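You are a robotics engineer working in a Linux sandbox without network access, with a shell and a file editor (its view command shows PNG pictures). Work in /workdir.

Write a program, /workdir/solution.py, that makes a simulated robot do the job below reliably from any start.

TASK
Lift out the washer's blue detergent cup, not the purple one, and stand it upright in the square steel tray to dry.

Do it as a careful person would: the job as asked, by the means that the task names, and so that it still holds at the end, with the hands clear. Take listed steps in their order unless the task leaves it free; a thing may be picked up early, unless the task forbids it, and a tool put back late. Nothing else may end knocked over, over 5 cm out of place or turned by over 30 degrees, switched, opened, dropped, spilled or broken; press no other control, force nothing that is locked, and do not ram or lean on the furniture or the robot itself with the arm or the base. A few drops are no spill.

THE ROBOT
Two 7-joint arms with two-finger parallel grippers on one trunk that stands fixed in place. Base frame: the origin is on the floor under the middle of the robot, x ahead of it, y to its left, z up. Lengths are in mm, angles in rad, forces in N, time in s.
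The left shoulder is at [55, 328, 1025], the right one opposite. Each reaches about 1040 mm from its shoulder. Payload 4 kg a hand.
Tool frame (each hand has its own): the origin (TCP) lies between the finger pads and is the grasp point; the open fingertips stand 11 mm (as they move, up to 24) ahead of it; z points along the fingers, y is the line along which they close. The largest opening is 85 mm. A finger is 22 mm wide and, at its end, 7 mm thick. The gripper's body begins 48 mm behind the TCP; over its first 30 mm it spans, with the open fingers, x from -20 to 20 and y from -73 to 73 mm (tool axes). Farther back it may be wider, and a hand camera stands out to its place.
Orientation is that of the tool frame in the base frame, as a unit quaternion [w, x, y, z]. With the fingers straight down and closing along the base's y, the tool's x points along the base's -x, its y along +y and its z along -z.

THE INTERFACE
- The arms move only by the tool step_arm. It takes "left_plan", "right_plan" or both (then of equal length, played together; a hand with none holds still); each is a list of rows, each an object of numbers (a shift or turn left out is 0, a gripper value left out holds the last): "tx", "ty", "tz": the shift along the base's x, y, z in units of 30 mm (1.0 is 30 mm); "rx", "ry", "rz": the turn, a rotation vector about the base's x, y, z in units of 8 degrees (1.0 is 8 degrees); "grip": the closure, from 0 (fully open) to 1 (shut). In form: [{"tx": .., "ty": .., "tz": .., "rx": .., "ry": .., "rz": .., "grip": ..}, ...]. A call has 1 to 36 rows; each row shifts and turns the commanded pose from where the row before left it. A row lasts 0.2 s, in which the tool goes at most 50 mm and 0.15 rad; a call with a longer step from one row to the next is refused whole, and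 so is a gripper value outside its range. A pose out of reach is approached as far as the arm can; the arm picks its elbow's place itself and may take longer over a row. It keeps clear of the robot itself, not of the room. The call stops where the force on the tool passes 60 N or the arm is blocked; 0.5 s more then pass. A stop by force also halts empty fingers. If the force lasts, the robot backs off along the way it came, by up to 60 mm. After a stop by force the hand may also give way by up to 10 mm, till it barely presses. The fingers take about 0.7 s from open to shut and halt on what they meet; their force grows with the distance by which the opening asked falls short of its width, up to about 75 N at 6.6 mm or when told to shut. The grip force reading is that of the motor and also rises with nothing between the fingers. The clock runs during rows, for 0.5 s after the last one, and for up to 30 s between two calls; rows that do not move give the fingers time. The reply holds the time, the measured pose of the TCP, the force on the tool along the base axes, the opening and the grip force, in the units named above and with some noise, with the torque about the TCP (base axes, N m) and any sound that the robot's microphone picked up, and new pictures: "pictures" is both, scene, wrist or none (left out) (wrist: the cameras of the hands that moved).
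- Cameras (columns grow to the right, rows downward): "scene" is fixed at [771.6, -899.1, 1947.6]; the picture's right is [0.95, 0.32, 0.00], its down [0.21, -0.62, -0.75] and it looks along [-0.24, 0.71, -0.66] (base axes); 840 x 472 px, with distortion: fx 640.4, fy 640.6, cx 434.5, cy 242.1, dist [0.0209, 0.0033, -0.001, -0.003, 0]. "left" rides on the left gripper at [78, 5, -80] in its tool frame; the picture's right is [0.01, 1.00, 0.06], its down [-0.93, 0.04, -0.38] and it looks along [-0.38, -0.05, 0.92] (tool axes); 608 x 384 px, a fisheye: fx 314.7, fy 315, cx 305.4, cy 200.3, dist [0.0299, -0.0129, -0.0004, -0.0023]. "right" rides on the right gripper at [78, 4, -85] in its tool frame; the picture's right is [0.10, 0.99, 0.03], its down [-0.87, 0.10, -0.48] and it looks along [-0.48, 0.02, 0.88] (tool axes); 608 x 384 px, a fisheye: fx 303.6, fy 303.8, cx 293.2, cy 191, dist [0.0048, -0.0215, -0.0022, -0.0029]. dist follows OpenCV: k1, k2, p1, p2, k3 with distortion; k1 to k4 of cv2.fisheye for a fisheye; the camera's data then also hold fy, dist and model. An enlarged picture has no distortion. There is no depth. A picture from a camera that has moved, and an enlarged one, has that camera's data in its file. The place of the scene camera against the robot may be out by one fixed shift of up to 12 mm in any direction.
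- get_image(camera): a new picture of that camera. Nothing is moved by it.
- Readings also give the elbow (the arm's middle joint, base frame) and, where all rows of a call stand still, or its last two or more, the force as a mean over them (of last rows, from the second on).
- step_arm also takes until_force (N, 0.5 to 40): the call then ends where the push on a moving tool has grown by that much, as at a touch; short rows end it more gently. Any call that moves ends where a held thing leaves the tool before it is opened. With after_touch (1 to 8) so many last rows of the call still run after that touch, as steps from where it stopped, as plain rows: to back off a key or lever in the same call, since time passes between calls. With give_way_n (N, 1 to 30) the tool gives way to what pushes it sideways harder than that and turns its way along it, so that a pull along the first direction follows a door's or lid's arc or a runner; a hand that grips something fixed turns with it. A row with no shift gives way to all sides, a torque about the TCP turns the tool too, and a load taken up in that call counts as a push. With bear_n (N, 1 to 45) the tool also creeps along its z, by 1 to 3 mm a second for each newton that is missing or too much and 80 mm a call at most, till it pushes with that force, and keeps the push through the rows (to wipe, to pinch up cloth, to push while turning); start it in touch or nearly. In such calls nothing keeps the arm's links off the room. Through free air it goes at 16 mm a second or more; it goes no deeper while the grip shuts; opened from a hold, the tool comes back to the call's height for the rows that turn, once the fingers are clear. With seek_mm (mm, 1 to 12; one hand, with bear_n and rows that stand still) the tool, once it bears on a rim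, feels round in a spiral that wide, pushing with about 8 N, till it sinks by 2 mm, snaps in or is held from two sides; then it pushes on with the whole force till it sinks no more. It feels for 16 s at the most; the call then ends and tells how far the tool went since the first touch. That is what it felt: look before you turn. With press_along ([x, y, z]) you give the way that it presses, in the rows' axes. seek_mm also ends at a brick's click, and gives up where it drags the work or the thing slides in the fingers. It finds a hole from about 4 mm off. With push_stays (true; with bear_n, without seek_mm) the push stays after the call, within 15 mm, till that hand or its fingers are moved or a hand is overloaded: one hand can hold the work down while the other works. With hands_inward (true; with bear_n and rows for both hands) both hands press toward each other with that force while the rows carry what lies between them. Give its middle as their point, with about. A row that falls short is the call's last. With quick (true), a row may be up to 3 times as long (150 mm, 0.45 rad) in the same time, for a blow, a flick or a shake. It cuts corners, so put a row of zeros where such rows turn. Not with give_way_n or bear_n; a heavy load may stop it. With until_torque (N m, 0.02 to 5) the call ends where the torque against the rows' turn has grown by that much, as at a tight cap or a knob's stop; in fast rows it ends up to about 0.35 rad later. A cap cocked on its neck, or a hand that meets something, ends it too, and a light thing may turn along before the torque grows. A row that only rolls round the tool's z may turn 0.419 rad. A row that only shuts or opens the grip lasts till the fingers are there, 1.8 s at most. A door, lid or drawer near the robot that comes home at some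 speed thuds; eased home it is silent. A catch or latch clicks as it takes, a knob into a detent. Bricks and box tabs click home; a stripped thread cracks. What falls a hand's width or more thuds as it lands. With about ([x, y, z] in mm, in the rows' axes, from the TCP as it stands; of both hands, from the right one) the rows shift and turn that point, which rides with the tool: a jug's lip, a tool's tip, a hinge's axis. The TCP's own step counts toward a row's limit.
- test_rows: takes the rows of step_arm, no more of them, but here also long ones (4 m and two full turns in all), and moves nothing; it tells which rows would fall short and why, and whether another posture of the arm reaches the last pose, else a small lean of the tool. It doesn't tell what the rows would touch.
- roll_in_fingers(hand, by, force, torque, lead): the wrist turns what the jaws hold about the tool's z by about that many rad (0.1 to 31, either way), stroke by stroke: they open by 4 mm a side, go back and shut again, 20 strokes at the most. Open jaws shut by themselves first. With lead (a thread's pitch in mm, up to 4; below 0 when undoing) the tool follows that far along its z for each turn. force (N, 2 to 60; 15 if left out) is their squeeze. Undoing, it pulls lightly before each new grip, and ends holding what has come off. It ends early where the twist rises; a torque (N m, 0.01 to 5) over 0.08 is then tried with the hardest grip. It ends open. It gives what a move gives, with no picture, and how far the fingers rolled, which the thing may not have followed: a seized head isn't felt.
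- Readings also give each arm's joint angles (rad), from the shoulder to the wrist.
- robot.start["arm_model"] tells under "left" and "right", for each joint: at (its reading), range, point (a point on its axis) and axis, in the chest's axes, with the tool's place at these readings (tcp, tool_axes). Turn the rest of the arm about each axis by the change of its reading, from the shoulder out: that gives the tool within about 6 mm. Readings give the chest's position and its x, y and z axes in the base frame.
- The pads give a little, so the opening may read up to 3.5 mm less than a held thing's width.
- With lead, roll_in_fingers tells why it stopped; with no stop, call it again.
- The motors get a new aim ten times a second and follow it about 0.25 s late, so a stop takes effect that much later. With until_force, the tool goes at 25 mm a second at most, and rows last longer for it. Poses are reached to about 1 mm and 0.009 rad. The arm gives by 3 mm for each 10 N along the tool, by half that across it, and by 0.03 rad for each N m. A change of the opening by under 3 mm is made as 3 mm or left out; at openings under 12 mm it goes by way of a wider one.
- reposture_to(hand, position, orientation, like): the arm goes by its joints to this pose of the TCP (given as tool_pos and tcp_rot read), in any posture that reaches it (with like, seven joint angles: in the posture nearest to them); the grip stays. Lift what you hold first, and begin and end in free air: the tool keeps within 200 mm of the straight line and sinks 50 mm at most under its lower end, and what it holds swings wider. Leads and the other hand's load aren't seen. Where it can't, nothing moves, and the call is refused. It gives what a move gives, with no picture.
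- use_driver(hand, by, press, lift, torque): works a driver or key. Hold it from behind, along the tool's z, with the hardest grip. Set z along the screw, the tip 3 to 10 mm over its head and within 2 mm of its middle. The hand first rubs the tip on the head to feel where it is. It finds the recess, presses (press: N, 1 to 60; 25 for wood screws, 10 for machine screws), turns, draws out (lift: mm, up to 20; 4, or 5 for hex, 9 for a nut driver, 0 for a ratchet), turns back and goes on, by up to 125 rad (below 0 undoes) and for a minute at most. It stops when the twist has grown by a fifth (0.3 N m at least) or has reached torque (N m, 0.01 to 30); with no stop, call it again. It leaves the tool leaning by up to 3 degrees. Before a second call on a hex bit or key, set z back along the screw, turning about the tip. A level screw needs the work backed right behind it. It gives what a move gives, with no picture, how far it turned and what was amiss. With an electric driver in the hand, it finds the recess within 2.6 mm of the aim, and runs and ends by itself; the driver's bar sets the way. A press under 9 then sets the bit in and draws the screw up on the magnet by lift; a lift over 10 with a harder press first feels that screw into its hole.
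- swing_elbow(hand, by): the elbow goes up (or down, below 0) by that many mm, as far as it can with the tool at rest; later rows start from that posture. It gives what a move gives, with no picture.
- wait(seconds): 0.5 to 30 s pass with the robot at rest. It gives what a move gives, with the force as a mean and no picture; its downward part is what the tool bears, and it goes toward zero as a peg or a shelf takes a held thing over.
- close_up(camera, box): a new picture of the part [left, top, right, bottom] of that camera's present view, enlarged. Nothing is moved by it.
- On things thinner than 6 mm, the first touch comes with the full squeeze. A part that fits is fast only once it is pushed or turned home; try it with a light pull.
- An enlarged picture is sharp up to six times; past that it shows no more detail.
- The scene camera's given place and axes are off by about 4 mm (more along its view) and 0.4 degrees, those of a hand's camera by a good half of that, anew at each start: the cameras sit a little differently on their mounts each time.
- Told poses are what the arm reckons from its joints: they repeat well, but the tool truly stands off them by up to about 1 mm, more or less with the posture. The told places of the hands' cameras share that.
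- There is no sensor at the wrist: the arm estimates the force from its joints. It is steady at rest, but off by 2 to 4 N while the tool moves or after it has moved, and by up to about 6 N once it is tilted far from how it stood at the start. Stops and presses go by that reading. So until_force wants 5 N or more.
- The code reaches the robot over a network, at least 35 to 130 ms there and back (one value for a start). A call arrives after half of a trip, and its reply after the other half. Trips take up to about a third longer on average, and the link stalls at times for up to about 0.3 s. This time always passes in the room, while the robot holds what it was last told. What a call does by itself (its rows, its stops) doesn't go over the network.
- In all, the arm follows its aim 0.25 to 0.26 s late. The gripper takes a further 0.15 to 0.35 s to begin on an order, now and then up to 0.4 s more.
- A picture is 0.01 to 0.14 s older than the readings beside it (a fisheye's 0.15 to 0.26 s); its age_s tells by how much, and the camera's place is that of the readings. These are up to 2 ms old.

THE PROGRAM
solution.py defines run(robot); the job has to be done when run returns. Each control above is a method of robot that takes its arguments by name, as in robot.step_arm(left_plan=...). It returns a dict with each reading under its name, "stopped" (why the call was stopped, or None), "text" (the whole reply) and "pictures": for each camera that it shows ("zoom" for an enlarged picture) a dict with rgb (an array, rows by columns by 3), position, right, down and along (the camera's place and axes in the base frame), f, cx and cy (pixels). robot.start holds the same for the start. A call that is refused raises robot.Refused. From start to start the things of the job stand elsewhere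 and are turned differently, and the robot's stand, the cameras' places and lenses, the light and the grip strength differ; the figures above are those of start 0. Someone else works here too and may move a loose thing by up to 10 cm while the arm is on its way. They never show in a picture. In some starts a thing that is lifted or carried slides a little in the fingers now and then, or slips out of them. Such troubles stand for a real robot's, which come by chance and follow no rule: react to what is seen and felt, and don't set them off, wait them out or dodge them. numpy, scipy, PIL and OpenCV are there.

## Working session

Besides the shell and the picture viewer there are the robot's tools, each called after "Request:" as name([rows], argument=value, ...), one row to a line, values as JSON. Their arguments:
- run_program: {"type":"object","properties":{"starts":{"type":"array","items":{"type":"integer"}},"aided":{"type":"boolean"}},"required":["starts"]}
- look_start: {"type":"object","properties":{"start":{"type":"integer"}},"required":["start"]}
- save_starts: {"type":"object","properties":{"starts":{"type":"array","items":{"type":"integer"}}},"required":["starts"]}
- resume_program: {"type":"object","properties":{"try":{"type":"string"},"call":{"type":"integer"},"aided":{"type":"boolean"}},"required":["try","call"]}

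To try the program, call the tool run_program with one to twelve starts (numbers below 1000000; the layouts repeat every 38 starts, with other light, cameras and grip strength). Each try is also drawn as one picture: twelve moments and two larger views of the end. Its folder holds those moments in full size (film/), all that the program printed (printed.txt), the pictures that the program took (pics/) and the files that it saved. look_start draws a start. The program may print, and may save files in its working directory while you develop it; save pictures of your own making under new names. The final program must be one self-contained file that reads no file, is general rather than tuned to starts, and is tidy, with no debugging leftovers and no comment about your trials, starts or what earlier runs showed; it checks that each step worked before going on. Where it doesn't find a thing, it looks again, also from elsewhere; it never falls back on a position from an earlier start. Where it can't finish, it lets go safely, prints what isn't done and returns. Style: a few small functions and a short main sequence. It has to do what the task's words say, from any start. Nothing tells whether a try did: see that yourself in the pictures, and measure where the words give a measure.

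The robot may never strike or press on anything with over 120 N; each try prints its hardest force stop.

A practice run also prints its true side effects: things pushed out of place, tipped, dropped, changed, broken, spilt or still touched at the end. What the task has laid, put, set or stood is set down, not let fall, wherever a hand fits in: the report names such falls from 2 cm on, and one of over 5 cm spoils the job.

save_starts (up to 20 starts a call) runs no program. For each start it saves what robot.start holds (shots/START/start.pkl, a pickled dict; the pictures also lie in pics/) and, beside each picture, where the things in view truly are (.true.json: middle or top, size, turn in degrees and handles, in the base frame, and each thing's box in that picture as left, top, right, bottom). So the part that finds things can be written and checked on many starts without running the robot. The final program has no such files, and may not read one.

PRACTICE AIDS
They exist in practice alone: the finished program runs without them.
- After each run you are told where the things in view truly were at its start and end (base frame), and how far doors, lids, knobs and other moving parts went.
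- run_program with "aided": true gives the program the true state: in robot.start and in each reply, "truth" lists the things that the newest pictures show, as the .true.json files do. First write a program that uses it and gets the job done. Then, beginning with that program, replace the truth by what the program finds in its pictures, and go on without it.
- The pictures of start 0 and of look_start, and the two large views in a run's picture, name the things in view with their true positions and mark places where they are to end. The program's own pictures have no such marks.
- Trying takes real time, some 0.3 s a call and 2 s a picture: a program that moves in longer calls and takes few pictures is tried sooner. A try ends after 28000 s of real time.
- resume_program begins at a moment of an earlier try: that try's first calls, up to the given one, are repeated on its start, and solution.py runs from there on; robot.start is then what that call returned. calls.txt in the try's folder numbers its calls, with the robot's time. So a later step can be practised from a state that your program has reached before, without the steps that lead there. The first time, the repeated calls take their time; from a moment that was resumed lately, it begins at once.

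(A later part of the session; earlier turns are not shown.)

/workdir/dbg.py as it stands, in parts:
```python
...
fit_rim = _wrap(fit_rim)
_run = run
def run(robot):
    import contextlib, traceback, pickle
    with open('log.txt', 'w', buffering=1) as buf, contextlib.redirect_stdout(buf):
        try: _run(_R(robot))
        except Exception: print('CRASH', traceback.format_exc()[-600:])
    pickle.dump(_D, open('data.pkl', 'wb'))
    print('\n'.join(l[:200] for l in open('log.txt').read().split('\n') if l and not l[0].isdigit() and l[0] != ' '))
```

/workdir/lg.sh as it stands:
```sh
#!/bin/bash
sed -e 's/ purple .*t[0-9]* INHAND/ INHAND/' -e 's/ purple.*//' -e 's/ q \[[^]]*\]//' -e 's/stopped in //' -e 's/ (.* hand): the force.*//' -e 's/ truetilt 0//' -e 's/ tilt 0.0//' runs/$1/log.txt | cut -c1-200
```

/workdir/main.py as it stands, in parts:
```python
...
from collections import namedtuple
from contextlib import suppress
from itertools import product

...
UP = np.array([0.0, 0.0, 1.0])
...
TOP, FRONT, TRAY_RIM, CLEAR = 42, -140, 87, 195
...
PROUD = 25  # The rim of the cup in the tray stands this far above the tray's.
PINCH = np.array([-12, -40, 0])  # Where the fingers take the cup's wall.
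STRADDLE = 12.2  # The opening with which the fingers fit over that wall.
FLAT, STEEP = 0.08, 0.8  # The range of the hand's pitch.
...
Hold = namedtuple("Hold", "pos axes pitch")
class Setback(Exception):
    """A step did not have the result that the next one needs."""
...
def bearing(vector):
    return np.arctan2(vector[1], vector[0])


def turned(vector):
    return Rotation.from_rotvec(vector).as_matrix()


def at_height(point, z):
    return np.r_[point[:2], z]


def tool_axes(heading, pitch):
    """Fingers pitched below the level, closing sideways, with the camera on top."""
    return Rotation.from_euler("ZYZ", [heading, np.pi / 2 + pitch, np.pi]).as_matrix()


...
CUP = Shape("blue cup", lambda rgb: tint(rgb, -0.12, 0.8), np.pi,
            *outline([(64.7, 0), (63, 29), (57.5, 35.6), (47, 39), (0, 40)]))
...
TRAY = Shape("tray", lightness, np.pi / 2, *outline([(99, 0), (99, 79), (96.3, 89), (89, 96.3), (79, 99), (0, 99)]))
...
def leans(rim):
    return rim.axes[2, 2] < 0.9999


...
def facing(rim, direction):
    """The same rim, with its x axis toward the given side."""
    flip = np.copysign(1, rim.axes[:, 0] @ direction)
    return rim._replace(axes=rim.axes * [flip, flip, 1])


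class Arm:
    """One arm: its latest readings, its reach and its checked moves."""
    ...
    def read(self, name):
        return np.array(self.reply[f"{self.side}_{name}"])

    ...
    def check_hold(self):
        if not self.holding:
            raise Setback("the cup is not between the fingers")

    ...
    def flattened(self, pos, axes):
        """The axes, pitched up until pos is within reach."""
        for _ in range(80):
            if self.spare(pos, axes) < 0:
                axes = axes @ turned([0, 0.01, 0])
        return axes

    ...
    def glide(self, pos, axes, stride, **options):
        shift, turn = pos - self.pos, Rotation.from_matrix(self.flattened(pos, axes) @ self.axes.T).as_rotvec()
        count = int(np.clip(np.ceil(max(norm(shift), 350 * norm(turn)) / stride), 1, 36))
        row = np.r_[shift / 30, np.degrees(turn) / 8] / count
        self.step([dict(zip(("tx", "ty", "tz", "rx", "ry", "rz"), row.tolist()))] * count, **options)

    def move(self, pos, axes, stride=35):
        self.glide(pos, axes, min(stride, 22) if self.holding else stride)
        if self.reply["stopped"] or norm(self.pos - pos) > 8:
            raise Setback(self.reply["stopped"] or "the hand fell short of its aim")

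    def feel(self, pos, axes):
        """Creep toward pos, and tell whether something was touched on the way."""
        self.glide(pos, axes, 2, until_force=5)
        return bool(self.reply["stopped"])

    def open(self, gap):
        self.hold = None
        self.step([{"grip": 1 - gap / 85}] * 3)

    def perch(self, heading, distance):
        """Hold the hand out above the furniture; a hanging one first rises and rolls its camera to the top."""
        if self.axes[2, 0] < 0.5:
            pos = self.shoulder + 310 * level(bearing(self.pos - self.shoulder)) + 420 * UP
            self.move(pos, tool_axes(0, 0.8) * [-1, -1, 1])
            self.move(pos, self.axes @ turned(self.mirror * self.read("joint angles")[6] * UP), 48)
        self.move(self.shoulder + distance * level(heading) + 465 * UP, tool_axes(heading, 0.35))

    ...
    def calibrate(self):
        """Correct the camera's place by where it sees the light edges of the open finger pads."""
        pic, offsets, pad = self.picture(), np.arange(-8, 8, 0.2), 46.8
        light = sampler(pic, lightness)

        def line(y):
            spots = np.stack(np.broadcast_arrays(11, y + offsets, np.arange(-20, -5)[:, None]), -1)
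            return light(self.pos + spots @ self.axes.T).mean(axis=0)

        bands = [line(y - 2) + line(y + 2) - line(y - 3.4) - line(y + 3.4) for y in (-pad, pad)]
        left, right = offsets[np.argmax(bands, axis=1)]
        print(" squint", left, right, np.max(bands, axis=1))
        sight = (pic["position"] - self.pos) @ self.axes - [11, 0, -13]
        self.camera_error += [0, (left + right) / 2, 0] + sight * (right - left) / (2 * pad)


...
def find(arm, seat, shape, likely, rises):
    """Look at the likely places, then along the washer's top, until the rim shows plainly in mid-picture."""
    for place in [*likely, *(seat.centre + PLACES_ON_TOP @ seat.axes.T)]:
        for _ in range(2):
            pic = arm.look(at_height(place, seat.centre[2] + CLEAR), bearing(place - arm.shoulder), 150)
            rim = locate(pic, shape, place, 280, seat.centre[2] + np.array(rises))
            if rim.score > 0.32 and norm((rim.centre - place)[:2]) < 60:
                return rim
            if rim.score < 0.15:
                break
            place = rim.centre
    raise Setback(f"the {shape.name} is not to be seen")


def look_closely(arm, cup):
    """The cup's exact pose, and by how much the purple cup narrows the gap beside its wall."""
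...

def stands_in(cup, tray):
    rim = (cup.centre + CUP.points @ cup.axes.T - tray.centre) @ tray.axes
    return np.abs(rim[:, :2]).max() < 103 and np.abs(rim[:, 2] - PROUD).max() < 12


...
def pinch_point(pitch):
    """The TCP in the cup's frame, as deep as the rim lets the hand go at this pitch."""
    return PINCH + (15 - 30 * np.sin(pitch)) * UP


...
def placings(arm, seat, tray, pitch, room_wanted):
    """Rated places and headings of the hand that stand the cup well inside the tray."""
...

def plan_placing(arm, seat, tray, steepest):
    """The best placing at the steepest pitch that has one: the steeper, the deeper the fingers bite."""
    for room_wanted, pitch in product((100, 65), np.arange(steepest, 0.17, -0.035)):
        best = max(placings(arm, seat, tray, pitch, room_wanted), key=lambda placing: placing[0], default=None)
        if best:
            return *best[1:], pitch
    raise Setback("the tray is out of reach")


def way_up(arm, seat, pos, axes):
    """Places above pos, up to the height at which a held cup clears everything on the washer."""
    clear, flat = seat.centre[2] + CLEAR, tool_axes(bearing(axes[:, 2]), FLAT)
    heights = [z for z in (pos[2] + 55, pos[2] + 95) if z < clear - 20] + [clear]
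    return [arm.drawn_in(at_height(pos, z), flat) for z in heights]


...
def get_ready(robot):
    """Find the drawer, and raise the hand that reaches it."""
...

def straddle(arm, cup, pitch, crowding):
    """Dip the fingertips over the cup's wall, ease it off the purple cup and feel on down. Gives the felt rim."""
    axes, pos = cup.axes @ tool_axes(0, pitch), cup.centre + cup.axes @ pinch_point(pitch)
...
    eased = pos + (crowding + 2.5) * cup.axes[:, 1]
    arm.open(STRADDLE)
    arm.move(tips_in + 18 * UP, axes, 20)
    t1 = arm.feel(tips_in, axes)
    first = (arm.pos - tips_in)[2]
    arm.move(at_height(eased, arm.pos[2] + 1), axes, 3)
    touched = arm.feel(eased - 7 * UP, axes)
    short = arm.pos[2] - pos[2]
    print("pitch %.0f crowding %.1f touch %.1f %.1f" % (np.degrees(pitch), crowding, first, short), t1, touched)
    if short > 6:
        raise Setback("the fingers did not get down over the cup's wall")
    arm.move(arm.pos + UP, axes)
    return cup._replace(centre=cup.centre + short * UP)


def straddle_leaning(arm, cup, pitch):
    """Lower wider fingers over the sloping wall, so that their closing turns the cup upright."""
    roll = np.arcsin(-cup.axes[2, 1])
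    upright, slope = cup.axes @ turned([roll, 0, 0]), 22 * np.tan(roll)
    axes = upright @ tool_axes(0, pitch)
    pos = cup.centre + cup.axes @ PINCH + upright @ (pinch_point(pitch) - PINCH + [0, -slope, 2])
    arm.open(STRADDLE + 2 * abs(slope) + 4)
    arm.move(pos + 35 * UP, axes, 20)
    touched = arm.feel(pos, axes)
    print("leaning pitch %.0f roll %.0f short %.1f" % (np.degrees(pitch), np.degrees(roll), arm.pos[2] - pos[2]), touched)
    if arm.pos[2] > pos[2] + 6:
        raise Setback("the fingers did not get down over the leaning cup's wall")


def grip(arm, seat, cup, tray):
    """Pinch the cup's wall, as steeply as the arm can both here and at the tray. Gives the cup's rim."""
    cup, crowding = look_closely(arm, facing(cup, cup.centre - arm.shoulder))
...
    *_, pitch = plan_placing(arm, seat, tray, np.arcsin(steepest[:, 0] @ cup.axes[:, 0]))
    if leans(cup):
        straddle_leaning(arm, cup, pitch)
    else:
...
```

Request:
run_program(starts=[87,49,0,3,34,35,23,17], aided=true)

```text
start 87: the program ran to its end; ended at 83 s after 41 calls; force stops 0; side effects: none; picture: runs/020_start87/film.png
truly, at the start (base frame, mm): detergent cup middle [665.0, -398.0, 1240.0], turned -177.0 degrees; steel tray middle [613.0, -649.0, 1338.0], turned -57.0 degrees; washer power button middle [549.0, -511.0, 1227.0], slid to -0.0 (shut 0.0, open 2.0); washer program dial middle [222.0, -521.0, 1256.0], turned to 0.0 degrees (shut 0.0, open 280.0); washer door middle [444.0, -521.0, 891.0], turned to 0.0 degrees (shut 0.0, open 105.0); washer dispenser drawer middle [664.0, -368.0, 1240.0], slid to 195.7 (shut 0.0, open 215.0); softener cup middle [670.0, -500.0, 1240.0], turned -177.0 degrees
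truly, at the end (base frame, mm): detergent cup middle [616.0, -649.0, 1352.0], turned 145.0 degrees; steel tray middle [613.0, -648.0, 1338.0], turned -57.0 degrees; washer power button middle [549.0, -511.0, 1227.0], slid to -0.0 (shut 0.0, open 2.0); washer program dial middle [222.0, -521.0, 1256.0], turned to 0.0 degrees (shut 0.0, open 280.0); softener cup middle [670.0, -500.0, 1240.0], turned -177.0 degrees; washer dispenser drawer middle [664.0, -369.0, 1240.0], slid to 195.7 (shut 0.0, open 215.0)
truly, parts that move: washer power button slides from 0 (shut) to 2 (open) mm: -0 at the start, -0 to -0 on the way, -0 at the end; washer program dial turns from 0 (shut) to 280 (open) degrees: 0 at the start, 0 to 0 on the way, 0 at the end; washer door turns from 0 (shut) to 105 (open) degrees: 0 at the start, 0 to 0 on the way, 0 at the end; washer dispenser drawer slides from 0 (shut) to 215 (open) mm: 195.7 at the start, 195.7 to 195.7 on the way, 195.7 at the end; washer temperature button slides from 0 (shut) to 2 (open) mm: -0 at the start, -0 to -0 on the way, -0 at the end
pitch 46 crowding 1.1 touch -0.6 1.3 False True
set down 14.9 True
The blue cup stands in the tray.

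start 49: the program ran to its end; ended at 81 s after 41 calls; force stops 0; side effects: none; picture: runs/020_start49/film.png
truly, at the start (base frame, mm): detergent cup middle [665.0, -398.0, 1240.0], turned -177.0 degrees; steel tray middle [613.0, -649.0, 1338.0], turned -57.0 degrees; washer program dial middle [222.0, -521.0, 1256.0], turned to 0.0 degrees (shut 0.0, open 280.0); washer door middle [444.0, -521.0, 891.0], turned to 0.0 degrees (shut 0.0, open 105.0); washer dispenser drawer middle [664.0, -368.0, 1240.0], slid to 195.7 (shut 0.0, open 215.0); softener cup middle [670.0, -500.0, 1240.0], turned -177.0 degrees
truly, at the end (base frame, mm): detergent cup middle [610.0, -649.0, 1352.0], turned 141.0 degrees; steel tray middle [613.0, -649.0, 1338.0], turned -57.0 degrees; washer program dial middle [222.0, -521.0, 1256.0], turned to 0.0 degrees (shut 0.0, open 280.0); softener cup middle [670.0, -501.0, 1240.0], turned -177.0 degrees; washer dispenser drawer middle [664.0, -369.0, 1240.0], slid to 195.6 (shut 0.0, open 215.0)
truly, parts that move: washer program dial turns from 0 (shut) to 280 (open) degrees: 0 at the start, 0 to 0 on the way, 0 at the end; washer door turns from 0 (shut) to 105 (open) degrees: 0 at the start, 0 to 0 on the way, 0 at the end; washer dispenser drawer slides from 0 (shut) to 215 (open) mm: 195.7 at the start, 195.6 to 195.7 on the way, 195.6 at the end; dryer water drawer slides from 0 (shut) to 215 (open) mm: 0 at the start, 0 to 0 on the way, 0 at the end; washer temperature button slides from 0 (shut) to 2 (open) mm: -0 at the start, -0 to -0 on the way, -0 at the end; washer power button slides from 0 (shut) to 2 (open) mm: -0 at the start, -0 to -0 on the way, -0 at the end
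pitch 46 crowding 0.6 touch -0.1 -1.8 False True
set down 7.9 True
The blue cup stands in the tray.

start 0: the program ran to its end; ended at 84 s after 41 calls; force stops 0; side effects: none; picture: runs/020_start0/film.png
truly, at the start (base frame, mm): detergent cup middle [746.0, 45.0, 1244.0], turned -139.0 degrees; steel tray middle [611.0, -484.0, 1342.0], turned -116.0 degrees; washer temperature button middle [685.0, -141.0, 1231.0], slid to -0.0 (shut 0.0, open 2.0); washer door middle [645.0, -184.0, 895.0], turned to 0.0 degrees (shut 0.0, open 105.0); washer power button middle [721.0, -111.0, 1231.0], slid to -0.0 (shut 0.0, open 2.0)
truly, at the end (base frame, mm): detergent cup middle [610.0, -484.0, 1356.0], turned 166.0 degrees; steel tray middle [610.0, -484.0, 1342.0], turned -116.0 degrees
truly, parts that move: washer temperature button slides from 0 (shut) to 2 (open) mm: -0 at the start, -0 to -0 on the way, -0 at the end; washer door turns from 0 (shut) to 105 (open) degrees: 0 at the start, 0 to 0 on the way, 0 at the end; washer power button slides from 0 (shut) to 2 (open) mm: -0 at the start, -0 to -0 on the way, -0 at the end; washer program dial turns from 0 (shut) to 280 (open) degrees: 0 at the start, 0 to 0 on the way, 0 at the end; washer dispenser drawer slides from 0 (shut) to 215 (open) mm: 189.8 at the start, 189.8 to 189.8 on the way, 189.8 at the end; dryer water drawer slides from 0 (shut) to 215 (open) mm: 0 at the start, 0 to 0 on the way, 0 at the end; dryer power button slides from 0 (shut) to 2 (open) mm: -0 at the start, -0 to -0 on the way, -0 at the end
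pitch 42 crowding 0.8 touch 0.4 2.4 False True
set down 14.6 True
The blue cup stands in the tray.

start 3: the program ran to its end; ended at 71 s after 38 calls; force stops 0; side effects: none; picture: runs/020_start3/film.png
truly, at the start (base frame, mm): detergent cup middle [721.0, 31.0, 1239.0], turned -142.0 degrees; steel tray middle [773.0, -350.0, 1336.0], turned 161.0 degrees; washer program dial middle [441.0, -325.0, 1255.0], turned to 0.0 degrees (shut 0.0, open 280.0); washer door middle [622.0, -196.0, 890.0], turned to 0.0 degrees (shut 0.0, open 105.0); washer dispenser drawer middle [709.0, 59.0, 1239.0], slid to 199.9 (shut 0.0, open 215.0)
truly, at the end (base frame, mm): detergent cup middle [769.0, -348.0, 1351.0], turned 171.0 degrees; steel tray middle [773.0, -350.0, 1336.0], turned 161.0 degrees; washer program dial middle [441.0, -325.0, 1255.0], turned to 0.0 degrees (shut 0.0, open 280.0); washer dispenser drawer middle [709.0, 59.0, 1239.0], slid to 199.9 (shut 0.0, open 215.0)
truly, parts that move: washer program dial turns from 0 (shut) to 280 (open) degrees: 0 at the start, 0 to 0 on the way, 0 at the end; washer door turns from 0 (shut) to 105 (open) degrees: 0 at the start, 0 to 0 on the way, 0 at the end; washer dispenser drawer slides from 0 (shut) to 215 (open) mm: 199.9 at the start, 199.9 to 199.9 on the way, 199.9 at the end; washer temperature button slides from 0 (shut) to 2 (open) mm: -0 at the start, -0 to -0 on the way, -0 at the end; washer power button slides from 0 (shut) to 2 (open) mm: -0 at the start, -0 to -0 on the way, -0 at the end
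pitch 42 crowding 1.1 touch 0.6 -2.0 False True
set down 14.7 True
The blue cup stands in the tray.

start 34: the program ran to its end; ended at 86 s after 41 calls; force stops 0; side effects: none; picture: runs/020_start34/film.png
truly, at the start (base frame, mm): detergent cup middle [650.0, -450.0, 1251.0], turned -180.0 degrees; steel tray middle [606.0, -713.0, 1348.0], turned -102.0 degrees; washer program dial middle [216.0, -561.0, 1266.0], turned to 0.0 degrees (shut 0.0, open 280.0); washer dispenser drawer middle [663.0, -420.0, 1251.0], slid to 204.1 (shut 0.0, open 215.0); washer door middle [437.0, -571.0, 902.0], turned to 0.0 degrees (shut 0.0, open 105.0); softener cup middle [651.0, -552.0, 1251.0], turned -180.0 degrees
truly, at the end (base frame, mm): detergent cup middle [600.0, -706.0, 1363.0], turned 137.0 degrees; steel tray middle [606.0, -713.0, 1348.0], turned -102.0 degrees; washer spin speed button middle [453.0, -565.0, 1238.0], slid to -0.0 (shut 0.0, open 2.0); washer temperature button middle [496.0, -565.0, 1238.0], slid to -0.0 (shut 0.0, open 2.0); washer power button middle [543.0, -566.0, 1238.0], slid to -0.0 (shut 0.0, open 2.0); washer program dial middle [216.0, -561.0, 1266.0], turned to 0.0 degrees (shut 0.0, open 280.0); softener cup middle [650.0, -552.0, 1251.0], turned -180.0 degrees; washer dispenser drawer middle [663.0, -420.0, 1251.0], slid to 204.1 (shut 0.0, open 215.0)
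truly, parts that move: washer program dial turns from 0 (shut) to 280 (open) degrees: 0 at the start, 0 to 0 on the way, 0 at the end; washer dispenser drawer slides from 0 (shut) to 215 (open) mm: 204.1 at the start, 204.1 to 204.1 on the way, 204.1 at the end; washer door turns from 0 (shut) to 105 (open) degrees: 0 at the start, 0 to 0 on the way, 0 at the end; dryer water drawer slides from 0 (shut) to 215 (open) mm: 0 at the start, 0 to 0 on the way, 0 at the end; washer temperature button slides from 0 (shut) to 2 (open) mm: -0 at the start, -0 to -0 on the way, -0 at the end; washer power button slides from 0 (shut) to 2 (open) mm: -0 at the start, -0 to -0 on the way, -0 at the end; washer spin speed button slides from 0 (shut) to 2 (open) mm: -0 at the start, -0 to -0 on the way, -0 at the end
pitch 46 crowding 0.9 touch -0.8 1.3 False True
set down 5.4 True
The blue cup stands in the tray.

start 35: the program ran to its end; ended at 83 s after 41 calls; force stops 0; side effects: none; picture: runs/020_start35/film.png
truly, at the start (base frame, mm): detergent cup middle [643.0, -484.0, 1244.0], turned 178.0 degrees; steel tray middle [545.0, -828.0, 1342.0], turned 139.0 degrees; washer program dial middle [206.0, -580.0, 1260.0], turned to 0.0 degrees (shut 0.0, open 280.0); washer dispenser drawer middle [659.0, -455.0, 1245.0], slid to 205.8 (shut 0.0, open 215.0); washer door middle [427.0, -599.0, 895.0], turned to 0.0 degrees (shut 0.0, open 105.0); softener cup middle [640.0, -586.0, 1244.0], turned 178.0 degrees
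truly, at the end (base frame, mm): detergent cup middle [538.0, -825.0, 1356.0], turned 126.0 degrees; steel tray middle [545.0, -828.0, 1342.0], turned 139.0 degrees; washer program dial middle [206.0, -580.0, 1260.0], turned to 0.0 degrees (shut 0.0, open 280.0); softener cup middle [640.0, -587.0, 1244.0], turned 178.0 degrees; washer dispenser drawer middle [659.0, -456.0, 1245.0], slid to 205.1 (shut 0.0, open 215.0)
truly, parts that move: washer program dial turns from 0 (shut) to 280 (open) degrees: 0 at the start, 0 to 0 on the way, 0 at the end; washer dispenser drawer slides from 0 (shut) to 215 (open) mm: 205.8 at the start, 205.1 to 205.8 on the way, 205.1 at the end; washer door turns from 0 (shut) to 105 (open) degrees: 0 at the start, 0 to 0 on the way, 0 at the end; dryer water drawer slides from 0 (shut) to 215 (open) mm: 0 at the start, 0 to 0 on the way, 0 at the end; washer temperature button slides from 0 (shut) to 2 (open) mm: -0 at the start, -0 to -0 on the way, -0 at the end; washer spin speed button slides from 0 (shut) to 2 (open) mm: -0 at the start, -0 to -0 on the way, -0 at the end; washer power button slides from 0 (shut) to 2 (open) mm: -0 at the start, -0 to -0 on the way, -0 at the end
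pitch 44 crowding 1.5 touch 0.3 1.0 False True
set down 9.2 True
The blue cup stands in the tray.

start 23: the program ran to its end; ended at 77 s after 41 calls; force stops 0; side effects: none; picture: runs/020_start23/film.png
truly, at the start (base frame, mm): detergent cup middle [470.0, 584.0, 1237.0], turned -91.0 degrees; steel tray middle [773.0, 484.0, 1335.0], turned -24.0 degrees; washer dispenser drawer middle [440.0, 584.0, 1238.0], slid to 196.8 (shut 0.0, open 215.0); dryer door middle [566.0, -335.0, 888.0], turned to 0.0 degrees (shut 0.0, open 105.0); washer door middle [580.0, 356.0, 888.0], turned to 0.0 degrees (shut 0.0, open 105.0); softener cup middle [572.0, 583.0, 1237.0], turned -91.0 degrees
truly, at the end (base frame, mm): detergent cup middle [755.0, 460.0, 1349.0], turned 177.0 degrees; steel tray middle [773.0, 484.0, 1335.0], turned -24.0 degrees; washer dispenser drawer middle [440.0, 584.0, 1238.0], slid to 196.8 (shut 0.0, open 215.0); dryer door middle [566.0, -335.0, 888.0], turned to 0.0 degrees (shut 0.0, open 105.0); softener cup middle [572.0, 583.0, 1237.0], turned -91.0 degrees; dryer water drawer middle [629.0, -110.0, 1238.0], slid to 0.0 (shut 0.0, open 215.0)
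truly, parts that move: washer dispenser drawer slides from 0 (shut) to 215 (open) mm: 196.8 at the start, 196.8 to 196.8 on the way, 196.8 at the end; dryer door turns from 0 (shut) to 105 (open) degrees: 0 at the start, 0 to 0 on the way, 0 at the end; washer door turns from 0 (shut) to 105 (open) degrees: 0 at the start, 0 to 0 on the way, 0 at the end; dryer dry level button slides from 0 (shut) to 2 (open) mm: -0 at the start, -0 to -0 on the way, -0 at the end; dryer temperature button slides from 0 (shut) to 2 (open) mm: -0 at the start, -0 to -0 on the way, -0 at the end; dryer power button slides from 0 (shut) to 2 (open) mm: -0 at the start, -0 to -0 on the way, -0 at the end; washer program dial turns from 0 (shut) to 280 (open) degrees: 0 at the start, 0 to 0 on the way, 0 at the end; dryer water drawer slides from 0 (shut) to 215 (open) mm: 0 at the start, 0 to 0 on the way, 0 at the end
pitch 42 crowding 0.1 touch -0.1 4.0 False True
set down 8.0 True
The blue cup stands in the tray.

start 17: the program ran to its end; ended at 75 s after 41 calls; force stops 0; side effects: none; picture: runs/020_start17/film.png
truly, at the start (base frame, mm): detergent cup middle [754.0, 90.0, 1234.0], turned -140.0 degrees; steel tray middle [738.0, -299.0, 1331.0], turned -98.0 degrees; dryer water drawer middle [342.0, -493.0, 1234.0], slid to 0.0 (shut 0.0, open 215.0); washer door middle [668.0, -157.0, 885.0], turned to 0.0 degrees (shut 0.0, open 105.0); washer dispenser drawer middle [741.0, 112.0, 1234.0], slid to 215.0 (shut 0.0, open 215.0)
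truly, at the end (base frame, mm): detergent cup middle [735.0, -299.0, 1346.0], turned 176.0 degrees; steel tray middle [738.0, -299.0, 1331.0], turned -98.0 degrees; washer program dial middle [489.0, -288.0, 1250.0], turned to 0.0 degrees (shut 0.0, open 280.0); washer start button middle [599.0, -206.0, 1221.0], slid to -0.0 (shut 0.0, open 2.0); washer signal button middle [643.0, -170.0, 1221.0], slid to -0.0 (shut 0.0, open 2.0); washer dispenser drawer middle [741.0, 112.0, 1234.0], slid to 215.0 (shut 0.0, open 215.0)
truly, parts that move: dryer water drawer slides from 0 (shut) to 215 (open) mm: 0 at the start, 0 to 0 on the way, 0 at the end; washer door turns from 0 (shut) to 105 (open) degrees: 0 at the start, 0 to 0 on the way, 0 at the end; washer dispenser drawer slides from 0 (shut) to 215 (open) mm: 215 at the start, 215 to 215 on the way, 215 at the end; washer temperature button slides from 0 (shut) to 2 (open) mm: -0 at the start, -0 to -0 on the way, -0 at the end; washer power button slides from 0 (shut) to 2 (open) mm: -0 at the start, -0 to -0 on the way, -0 at the end; washer spin speed button slides from 0 (shut) to 2 (open) mm: -0 at the start, -0 to -0 on the way, -0 at the end; washer program dial turns from 0 (shut) to 280 (open) degrees: 0 at the start, 0 to 0 on the way, 0 at the end; washer start button slides from 0 (shut) to 2 (open) mm: -0 at the start, -0 to -0 on the way, -0 at the end
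pitch 40 crowding 0.0 touch 0.5 1.0 False True
set down 5.9 True
The blue cup stands in the tray.
```

```bash
cd /workdir && for s in 87 0 3 34; do echo == $s; ./lg.sh 020_start$s | grep -E "INH|fit steel" | sed -e 's/ F \[[^]]*\]//' -e 's/ tray.*INHAND/ INHAND/' | tail -n 13; done
```

```text
== 87
    fit steel 1 [ 592.3 -616.  1360.8] yaw 33.1 score 0.38 err [-34.5  18.    0.3] yaw 0.1
    fit steel 1 [ 614.1 -650.6 1362.2] yaw 33.2 score 0.70 err [ 1.7 -0.8  1.7] yaw 0.2
    fit steel 1 [ 590.9 -615.2 1362.2] yaw 32.6 score 0.38 err [-36.2  18.    1.7] yaw -0.4
22 open/grip t 48.7 [ 654.9 -435.7 1271.4] h4 p46 gap 4.2  INH [-13.9 -39.   29.2] t2
23 move/get_clear t 50.2 [ 656.3 -435.1 1324.2] h3 p46 gap 4.2  INH [-15.3 -38.6  30. ] t3
24 move/get_clear t 51.7 [ 655.  -436.4 1366.3] h4 p46 gap 4.2  INH [-15.2 -38.7  30.5] t2
25 move/get_clear t 54.1 [ 654.8 -435.2 1471.1] h4 p36 gap 3.0  INH [-16.3 -39.2  31. ] t14
26 move/look t 57.5 [ 531.9 -492.1 1470.3] h-30 p24 gap 2.7  INH [-16.2 -39.1  30.7] t28
27 PIC look/find cup [ 570. -469. 1443.] y150 t28 INHAND [-16.2 -39.1  30.7]
    fit steel 1 [ 615.1 -649.6 1360. ] yaw 32.8 score 0.60 err [ 2.1  0.5 -0.5] yaw -0.2
28 move/place t 60.8 [ 581.6 -674.5 1469.7] h-38 p35 gap 2.7  INH [-16.2 -39.1  32.1] t17
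29 move/place t 62.0 [ 581.1 -673.1 1444.7] h-37 p39 gap 2.7  INH [-15.3 -39.2  31.9] t13
    fit steel 1 [ 614.8 -649.3 1362.2] yaw 32.8 score 0.67 err [ 2.2 -0.2  1.7] yaw -0.2
== 0
    fit steel 1 [ 607.  -485.8 1361.9] yaw 64.0 score 0.64 err [-3.3 -2.9 -2.6] yaw -0.0
    fit steel 1 [ 606.8 -485.8 1362.2] yaw 64.0 score 0.68 err [-3.6 -2.8 -2.3] yaw -0.0
    fit steel 1 [ 606.6 -485.7 1362.4] yaw 64.0 score 0.64 err [-3.8 -2.8 -2.1] yaw -0.0
22 open/grip t 46.6 [ 757.2    6.4 1276.2] h41 p43 gap 5.1  INH [-13.3 -39.6  32. ] t1
23 move/get_clear t 48.1 [ 758.6    6.3 1330.5] h41 p36 gap 5.1  INH [-14.2 -39.8  32.3] t7
24 move/get_clear t 50.0 [ 756.     6.3 1372.5] h41 p30 gap 5.1  INH [-14.5 -40.   32.1] t12
25 move/get_clear t 52.3 [ 757.9    6.2 1476.2] h41 p15 gap 5.1  INH [-14.7 -39.7  32. ] t27
26 move/look t 57.9 [ 488.6 -352.6 1476.2] h-16 p24 gap 4.3  INH [-14.8 -39.1  31.4] t22
27 PIC look/find cup [ 521. -321. 1450.] y166 t22 INHAND [-14.8 -39.1  31.4]
    fit steel 1 [ 606.7 -484.1 1363.8] yaw 63.8 score 0.55 err [-4.1 -1.2 -0.7] yaw -0.2
28 move/place t 61.2 [ 584.7 -520.2 1475.1] h-16 p40 gap 4.1  INH [-14.  -39.1  33.1] t9
29 move/place t 62.4 [ 584.2 -518.7 1449.2] h-16 p42 gap 4.1  INH [-14.  -39.2  32.5] t7
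    fit steel 1 [ 606.8 -484.1 1364. ] yaw 64.1 score 0.66 err [-3.  -1.  -0.5] yaw 0.1
== 3
    fit steel 1 [ 774.6 -348.7 1359.4] yaw 71.0 score 0.69 err [1.5 1.5 0.9] yaw 0.0
    fit steel 1 [ 774.4 -348.7 1359.6] yaw 71.0 score 0.71 err [1.3 1.4 1.1] yaw -0.0
    fit steel 1 [ 765.3 -358.  1372.6] yaw 71.3 score 0.37 err [-7.  -8.6 14.1] yaw 0.3
20 open/grip t 37.9 [ 733.7   -4.7 1269.6] h39 p42 gap 4.3  INH [-16.1 -39.7  28.4] t1
21 move/get_clear t 39.2 [ 734.    -4.5 1322.7] h39 p41 gap 4.3  INH [-16.2 -39.1  28.6] t2
22 move/get_clear t 40.4 [ 734.1   -4.9 1365.1] h39 p35 gap 4.3  INH [-17.1 -39.   28.3] t7
23 move/get_clear t 42.5 [ 733.8   -4.9 1467.3] h39 p21 gap 4.3  INH [-17.1 -38.7  27.7] t21
24 move/look t 45.7 [ 626.5 -249.7 1468.6] h-2 p24 gap 3.2  INH [-19.8 -38.4  30.2] t23
25 PIC look/find cup [ 647. -212. 1438.] y179 t23 INHAND [-19.8 -38.4  30.2]
    fit steel 1 [ 774.7 -349.  1358.3] yaw 69.9 score 0.58 err [ 1.7  1.  -0.2] yaw -1.1
26 move/place t 48.8 [ 750.3 -384.5 1466.6] h-9 p28 gap 2.7  INH [-19.8 -38.5  29.9] t19
27 move/place t 50.0 [ 749.6 -383.9 1442.4] h-10 p32 gap 2.7  INH [-19.5 -38.9  29.3] t15
    fit steel 1 [ 773.9 -348.9 1359.6] yaw 71.0 score 0.76 err [0.8 1.1 1.1] yaw -0.0
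== 34
    fit steel 1 [ 610.3 -729.1 1353.3] yaw 79.3 score 0.39 err [ 12.9 -10.5 -17.2] yaw 1.3
    fit steel 1 [ 606.7 -714.7 1368.4] yaw 79.1 score 0.54 err [ 1.5 -1.  -2.1] yaw 1.1
    fit steel 1 [ 606.5 -714.5 1368.9] yaw 79.1 score 0.55 err [ 1.3 -0.9 -1.6] yaw 1.1
22 open/grip t 51.0 [ 637.8 -487.  1279.1] h1 p46 gap 4.5  INH [-11.4 -39.7  28.4] t1
23 move/get_clear t 52.5 [ 638.1 -486.8 1333.8] h1 p46 gap 4.5  INH [-12.5 -38.7  27.9] t2
24 move/get_clear t 53.8 [ 638.2 -486.6 1373.5] h1 p46 gap 4.5  INH [-12.1 -38.4  28.3] t2
25 move/get_clear t 56.2 [ 637.6 -486.9 1478.9] h1 p35 gap 4.5  INH [-12.5 -38.5  28. ] t11
26 move/look t 59.0 [ 537.8 -550.2 1479.6] h-35 p24 gap 4.5  INH [-12.3 -38.2  28.4] t22
27 PIC look/find cup [ 577. -531. 1456.] y147 t22 INHAND [-13.2 -38.2  28.8]
    fit steel 1 [ 607.6 -715.  1369.7] yaw 79.0 score 0.40 err [ 2.5 -0.7 -0.8] yaw 1.0
28 move/place t 62.2 [ 566.4 -729.2 1478.8] h-43 p31 gap 4.5  INH [-12.6 -38.9  28.8] t15
29 move/place t 63.5 [ 566.7 -727.6 1452.5] h-43 p36 gap 4.5  INH [-13.5 -39.   28.1] t10
    fit steel 1 [ 606.7 -713.9 1369.9] yaw 79.4 score 0.63 err [ 1.1 -0.4 -0.6] yaw 1.4
```

```bash
cd /workdir && cp main.py main_v3.py && python3 - <<'E'
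s=open('main.py').read()
def rep(a,b):
    global s
    assert s.count(a)==1,(s.count(a),a)
    s=s.replace(a,b)
rep('from contextlib import suppress\n','')
rep('''        print(" squint", left, right, np.max(bands, axis=1))\n''','')
rep('f"the {shape.name} is not to be seen"','f"no upright {shape.name} is to be seen"')
rep('"the tray is out of reach"','"the cup or the tray is out of reach"')
a=s.index('def straddle(')
s=s[:a]+'''def straddle(arm, cup, pitch, crowding):
    """Dip the fingertips over the cup's wall, ease it off the purple cup and feel on down. Gives the felt rim."""
    axes, pos = cup.axes @ tool_axes(0, pitch), cup.centre + cup.axes @ pinch_point(pitch)
    tips_in = cup.centre + cup.axes @ (PINCH + [0, crowding / 2 - 1.3, 20 * np.sin(pitch) + 11 * np.cos(pitch) - 6])
    eased = pos + (crowding + 2.5) * cup.axes[:, 1]
    arm.open(STRADDLE)
    arm.move(tips_in + 18 * UP, axes, 20)
    arm.feel(tips_in, axes)
    arm.move(at_height(eased, arm.pos[2] + 1), axes, 3)
    arm.feel(eased - 7 * UP, axes)
    short = arm.pos[2] - pos[2]
    if short > 6:
        raise Setback("the fingers did not get down over the cup's wall")
    arm.move(arm.pos + UP, axes)
    return cup._replace(centre=cup.centre + short * UP)


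def straddle_leaning(arm, cup, pitch):
    """Lower wider fingers over the sloping wall, so that their closing turns the cup upright."""
    roll = np.arcsin(-cup.axes[2, 1])
    upright, slope = cup.axes @ turned([roll, 0, 0]), 22 * np.tan(roll)
    axes = upright @ tool_axes(0, pitch)
    pos = cup.centre + cup.axes @ PINCH + upright @ (pinch_point(pitch) - PINCH + [0, -slope, 2])
    arm.open(STRADDLE + 2 * abs(slope) + 4)
    arm.move(pos + 35 * UP, axes, 20)
    arm.feel(pos, axes)
    if arm.pos[2] > pos[2] + 6:
        raise Setback("the fingers did not get down over the leaning cup's wall")


def pick_up(arm, scene):
    """Pinch the cup's wall, as steeply as the arm can both here and at the tray."""
    cup, crowding = look_closely(arm, facing(scene.cup, scene.cup.centre - arm.shoulder))
    steepest = arm.flattened(cup.centre + cup.axes @ PINCH, tool_axes(bearing(cup.axes[:, 0]), STEEP))
    *_, pitch = plan_placing(arm, scene, np.arcsin(steepest[:, 0] @ cup.axes[:, 0]))
    if leans(cup):
        straddle_leaning(arm, cup, pitch)
    else:
        cup = straddle(arm, cup, pitch, crowding)
        if in_drawer(cup, scene.seat):
            scene.seat = cup
    arm.open(0)
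    arm.hold = Hold(arm.pos, arm.axes, pitch)
    arm.check_hold()


def get_clear(arm, seat):
    """Raise the hand above everything on the washer, and open it there if it is empty."""
    axes = arm.axes
    for pos in way_up(arm, seat, arm.pos, axes):
        arm.move(pos, axes, 14)
    if not arm.holding:
        arm.open(85)


def stand_in_tray(arm, scene):
    """See where the tray is now, lower the cup into it until it stands, and let go."""
    scene.tray = find(arm, scene.seat, TRAY, [scene.tray.centre], [TRAY_RIM])
    pos, heading, pitch = plan_placing(arm, scene, arm.hold.pitch)
    axes = tool_axes(heading, pitch)
    arm.move(way_up(arm, scene.seat, pos, axes)[-1], axes)
    arm.move(pos + 65 * UP, axes, 10)
    arm.check_hold()
    arm.feel(pos - 12 * UP, axes)
    if arm.pos[2] > pos[2] + 33:
        raise Setback("the cup did not get down to the tray's floor")
    arm.open(STRADDLE + 4)


def is_done(arm, scene):
    """Look where the cup has come to rest, and whether that is upright in the tray."""
    get_clear(arm, scene.seat)
    likely = [arm.pos + arm.axes @ PINCH, scene.seat.centre]
    scene.cup = find(arm, scene.seat, CUP, likely, [0, TRAY_RIM + PROUD])
    if in_drawer(scene.cup, scene.seat):
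        scene.cup = scene.cup._replace(axes=scene.seat.axes)
        return False
    scene.tray = find(arm, scene.seat, TRAY, [scene.tray.centre], [TRAY_RIM])
    return in_tray(scene.cup, scene.tray)


def move_cup(arm, seat):
    tray = find(arm, seat, TRAY, [], TRAY_RIM + np.array([-12, 0, 12]))
    scene = SimpleNamespace(seat=seat, cup=seat, tray=tray)
    for _ in range(6):
        try:
            if not arm.holding:
                pick_up(arm, scene)
            get_clear(arm, scene.seat)
            stand_in_tray(arm, scene)
        except Setback as setback:
            print(f"Setback: {setback}")
        if not arm.holding and is_done(arm, scene):
            return
    raise Setback("every attempt failed")


def withdraw(arm, seat):
    """Put a cup that is still held back where it was taken, and draw the hand away."""
    try:
        if arm.holding:
            pos, axes, _ = arm.hold
            get_clear(arm, seat)
            for above in reversed(way_up(arm, seat, pos, axes)):
                arm.move(above, axes, 14)
            arm.feel(pos - 3 * UP, axes)
            arm.open(STRADDLE)
        get_clear(arm, seat)
        arm.perch(bearing(arm.pos - arm.shoulder), 450)
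    except Setback as setback:
        print(f"Not done: the hand was not drawn clear ({setback}).")


def run(robot):
    arm = None
    try:
        arm, seat = get_ready(robot)
        move_cup(arm, seat)
        print("The blue cup stands upright in the tray.")
    except Setback as setback:
        print(f"Not done: the blue cup was not seen standing in the tray ({setback}).")
    if arm:
        withdraw(arm, seat)
'''
rep('''def stands_in(cup, tray):''','''def in_drawer(cup, seat):
    return cup.centre[2] < seat.centre[2] + TOP


def in_tray(cup, tray):''')
rep('''def plan_placing(arm, seat, tray, steepest):''','''def plan_placing(arm, scene, steepest):''')
rep('''        best = max(placings(arm, seat, tray, pitch, room_wanted), key=lambda placing: placing[0], default=None)
        if best:
            return *best[1:], pitch
''','''        rated = list(placings(arm, scene.seat, scene.tray, pitch, room_wanted))
        if rated:
            _, pos, heading = max(rated, key=lambda placing: placing[0])
            return pos, heading, pitch
''')
rep('''        """Creep toward pos, and tell whether something was touched on the way."""
        self.glide(pos, axes, 2, until_force=5)
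        return bool(self.reply["stopped"])
''','''        """Creep toward pos, and stop at a touch."""
        self.glide(pos, axes, 2, until_force=5)
''')
open('main.py','w').write(s)
s=open('dbg.py').read()
rep('_run = run\n','''_feel = Arm.feel
def _f(self, pos, axes):
    import inspect
    _feel(self, pos, axes)
    print('=%s p%.0f %+.1f%s' % (inspect.stack(0)[1].function[:5], np.degrees(np.arcsin(-axes[2, 2])), self.pos[2] - pos[2], '*' if self.reply['stopped'] else ''))
Arm.feel = _f
_run = run
''')
rep("print('\\n'.join(l[:200]","print(' | '.join(l[:200]")
open('dbg.py','w').write(s)
E
cat main.py dbg.py > solution.py; python3 -c "import solution"; awk 'length>120' main.py; python3 -c "print(2014%38)"
```

```text
0
```

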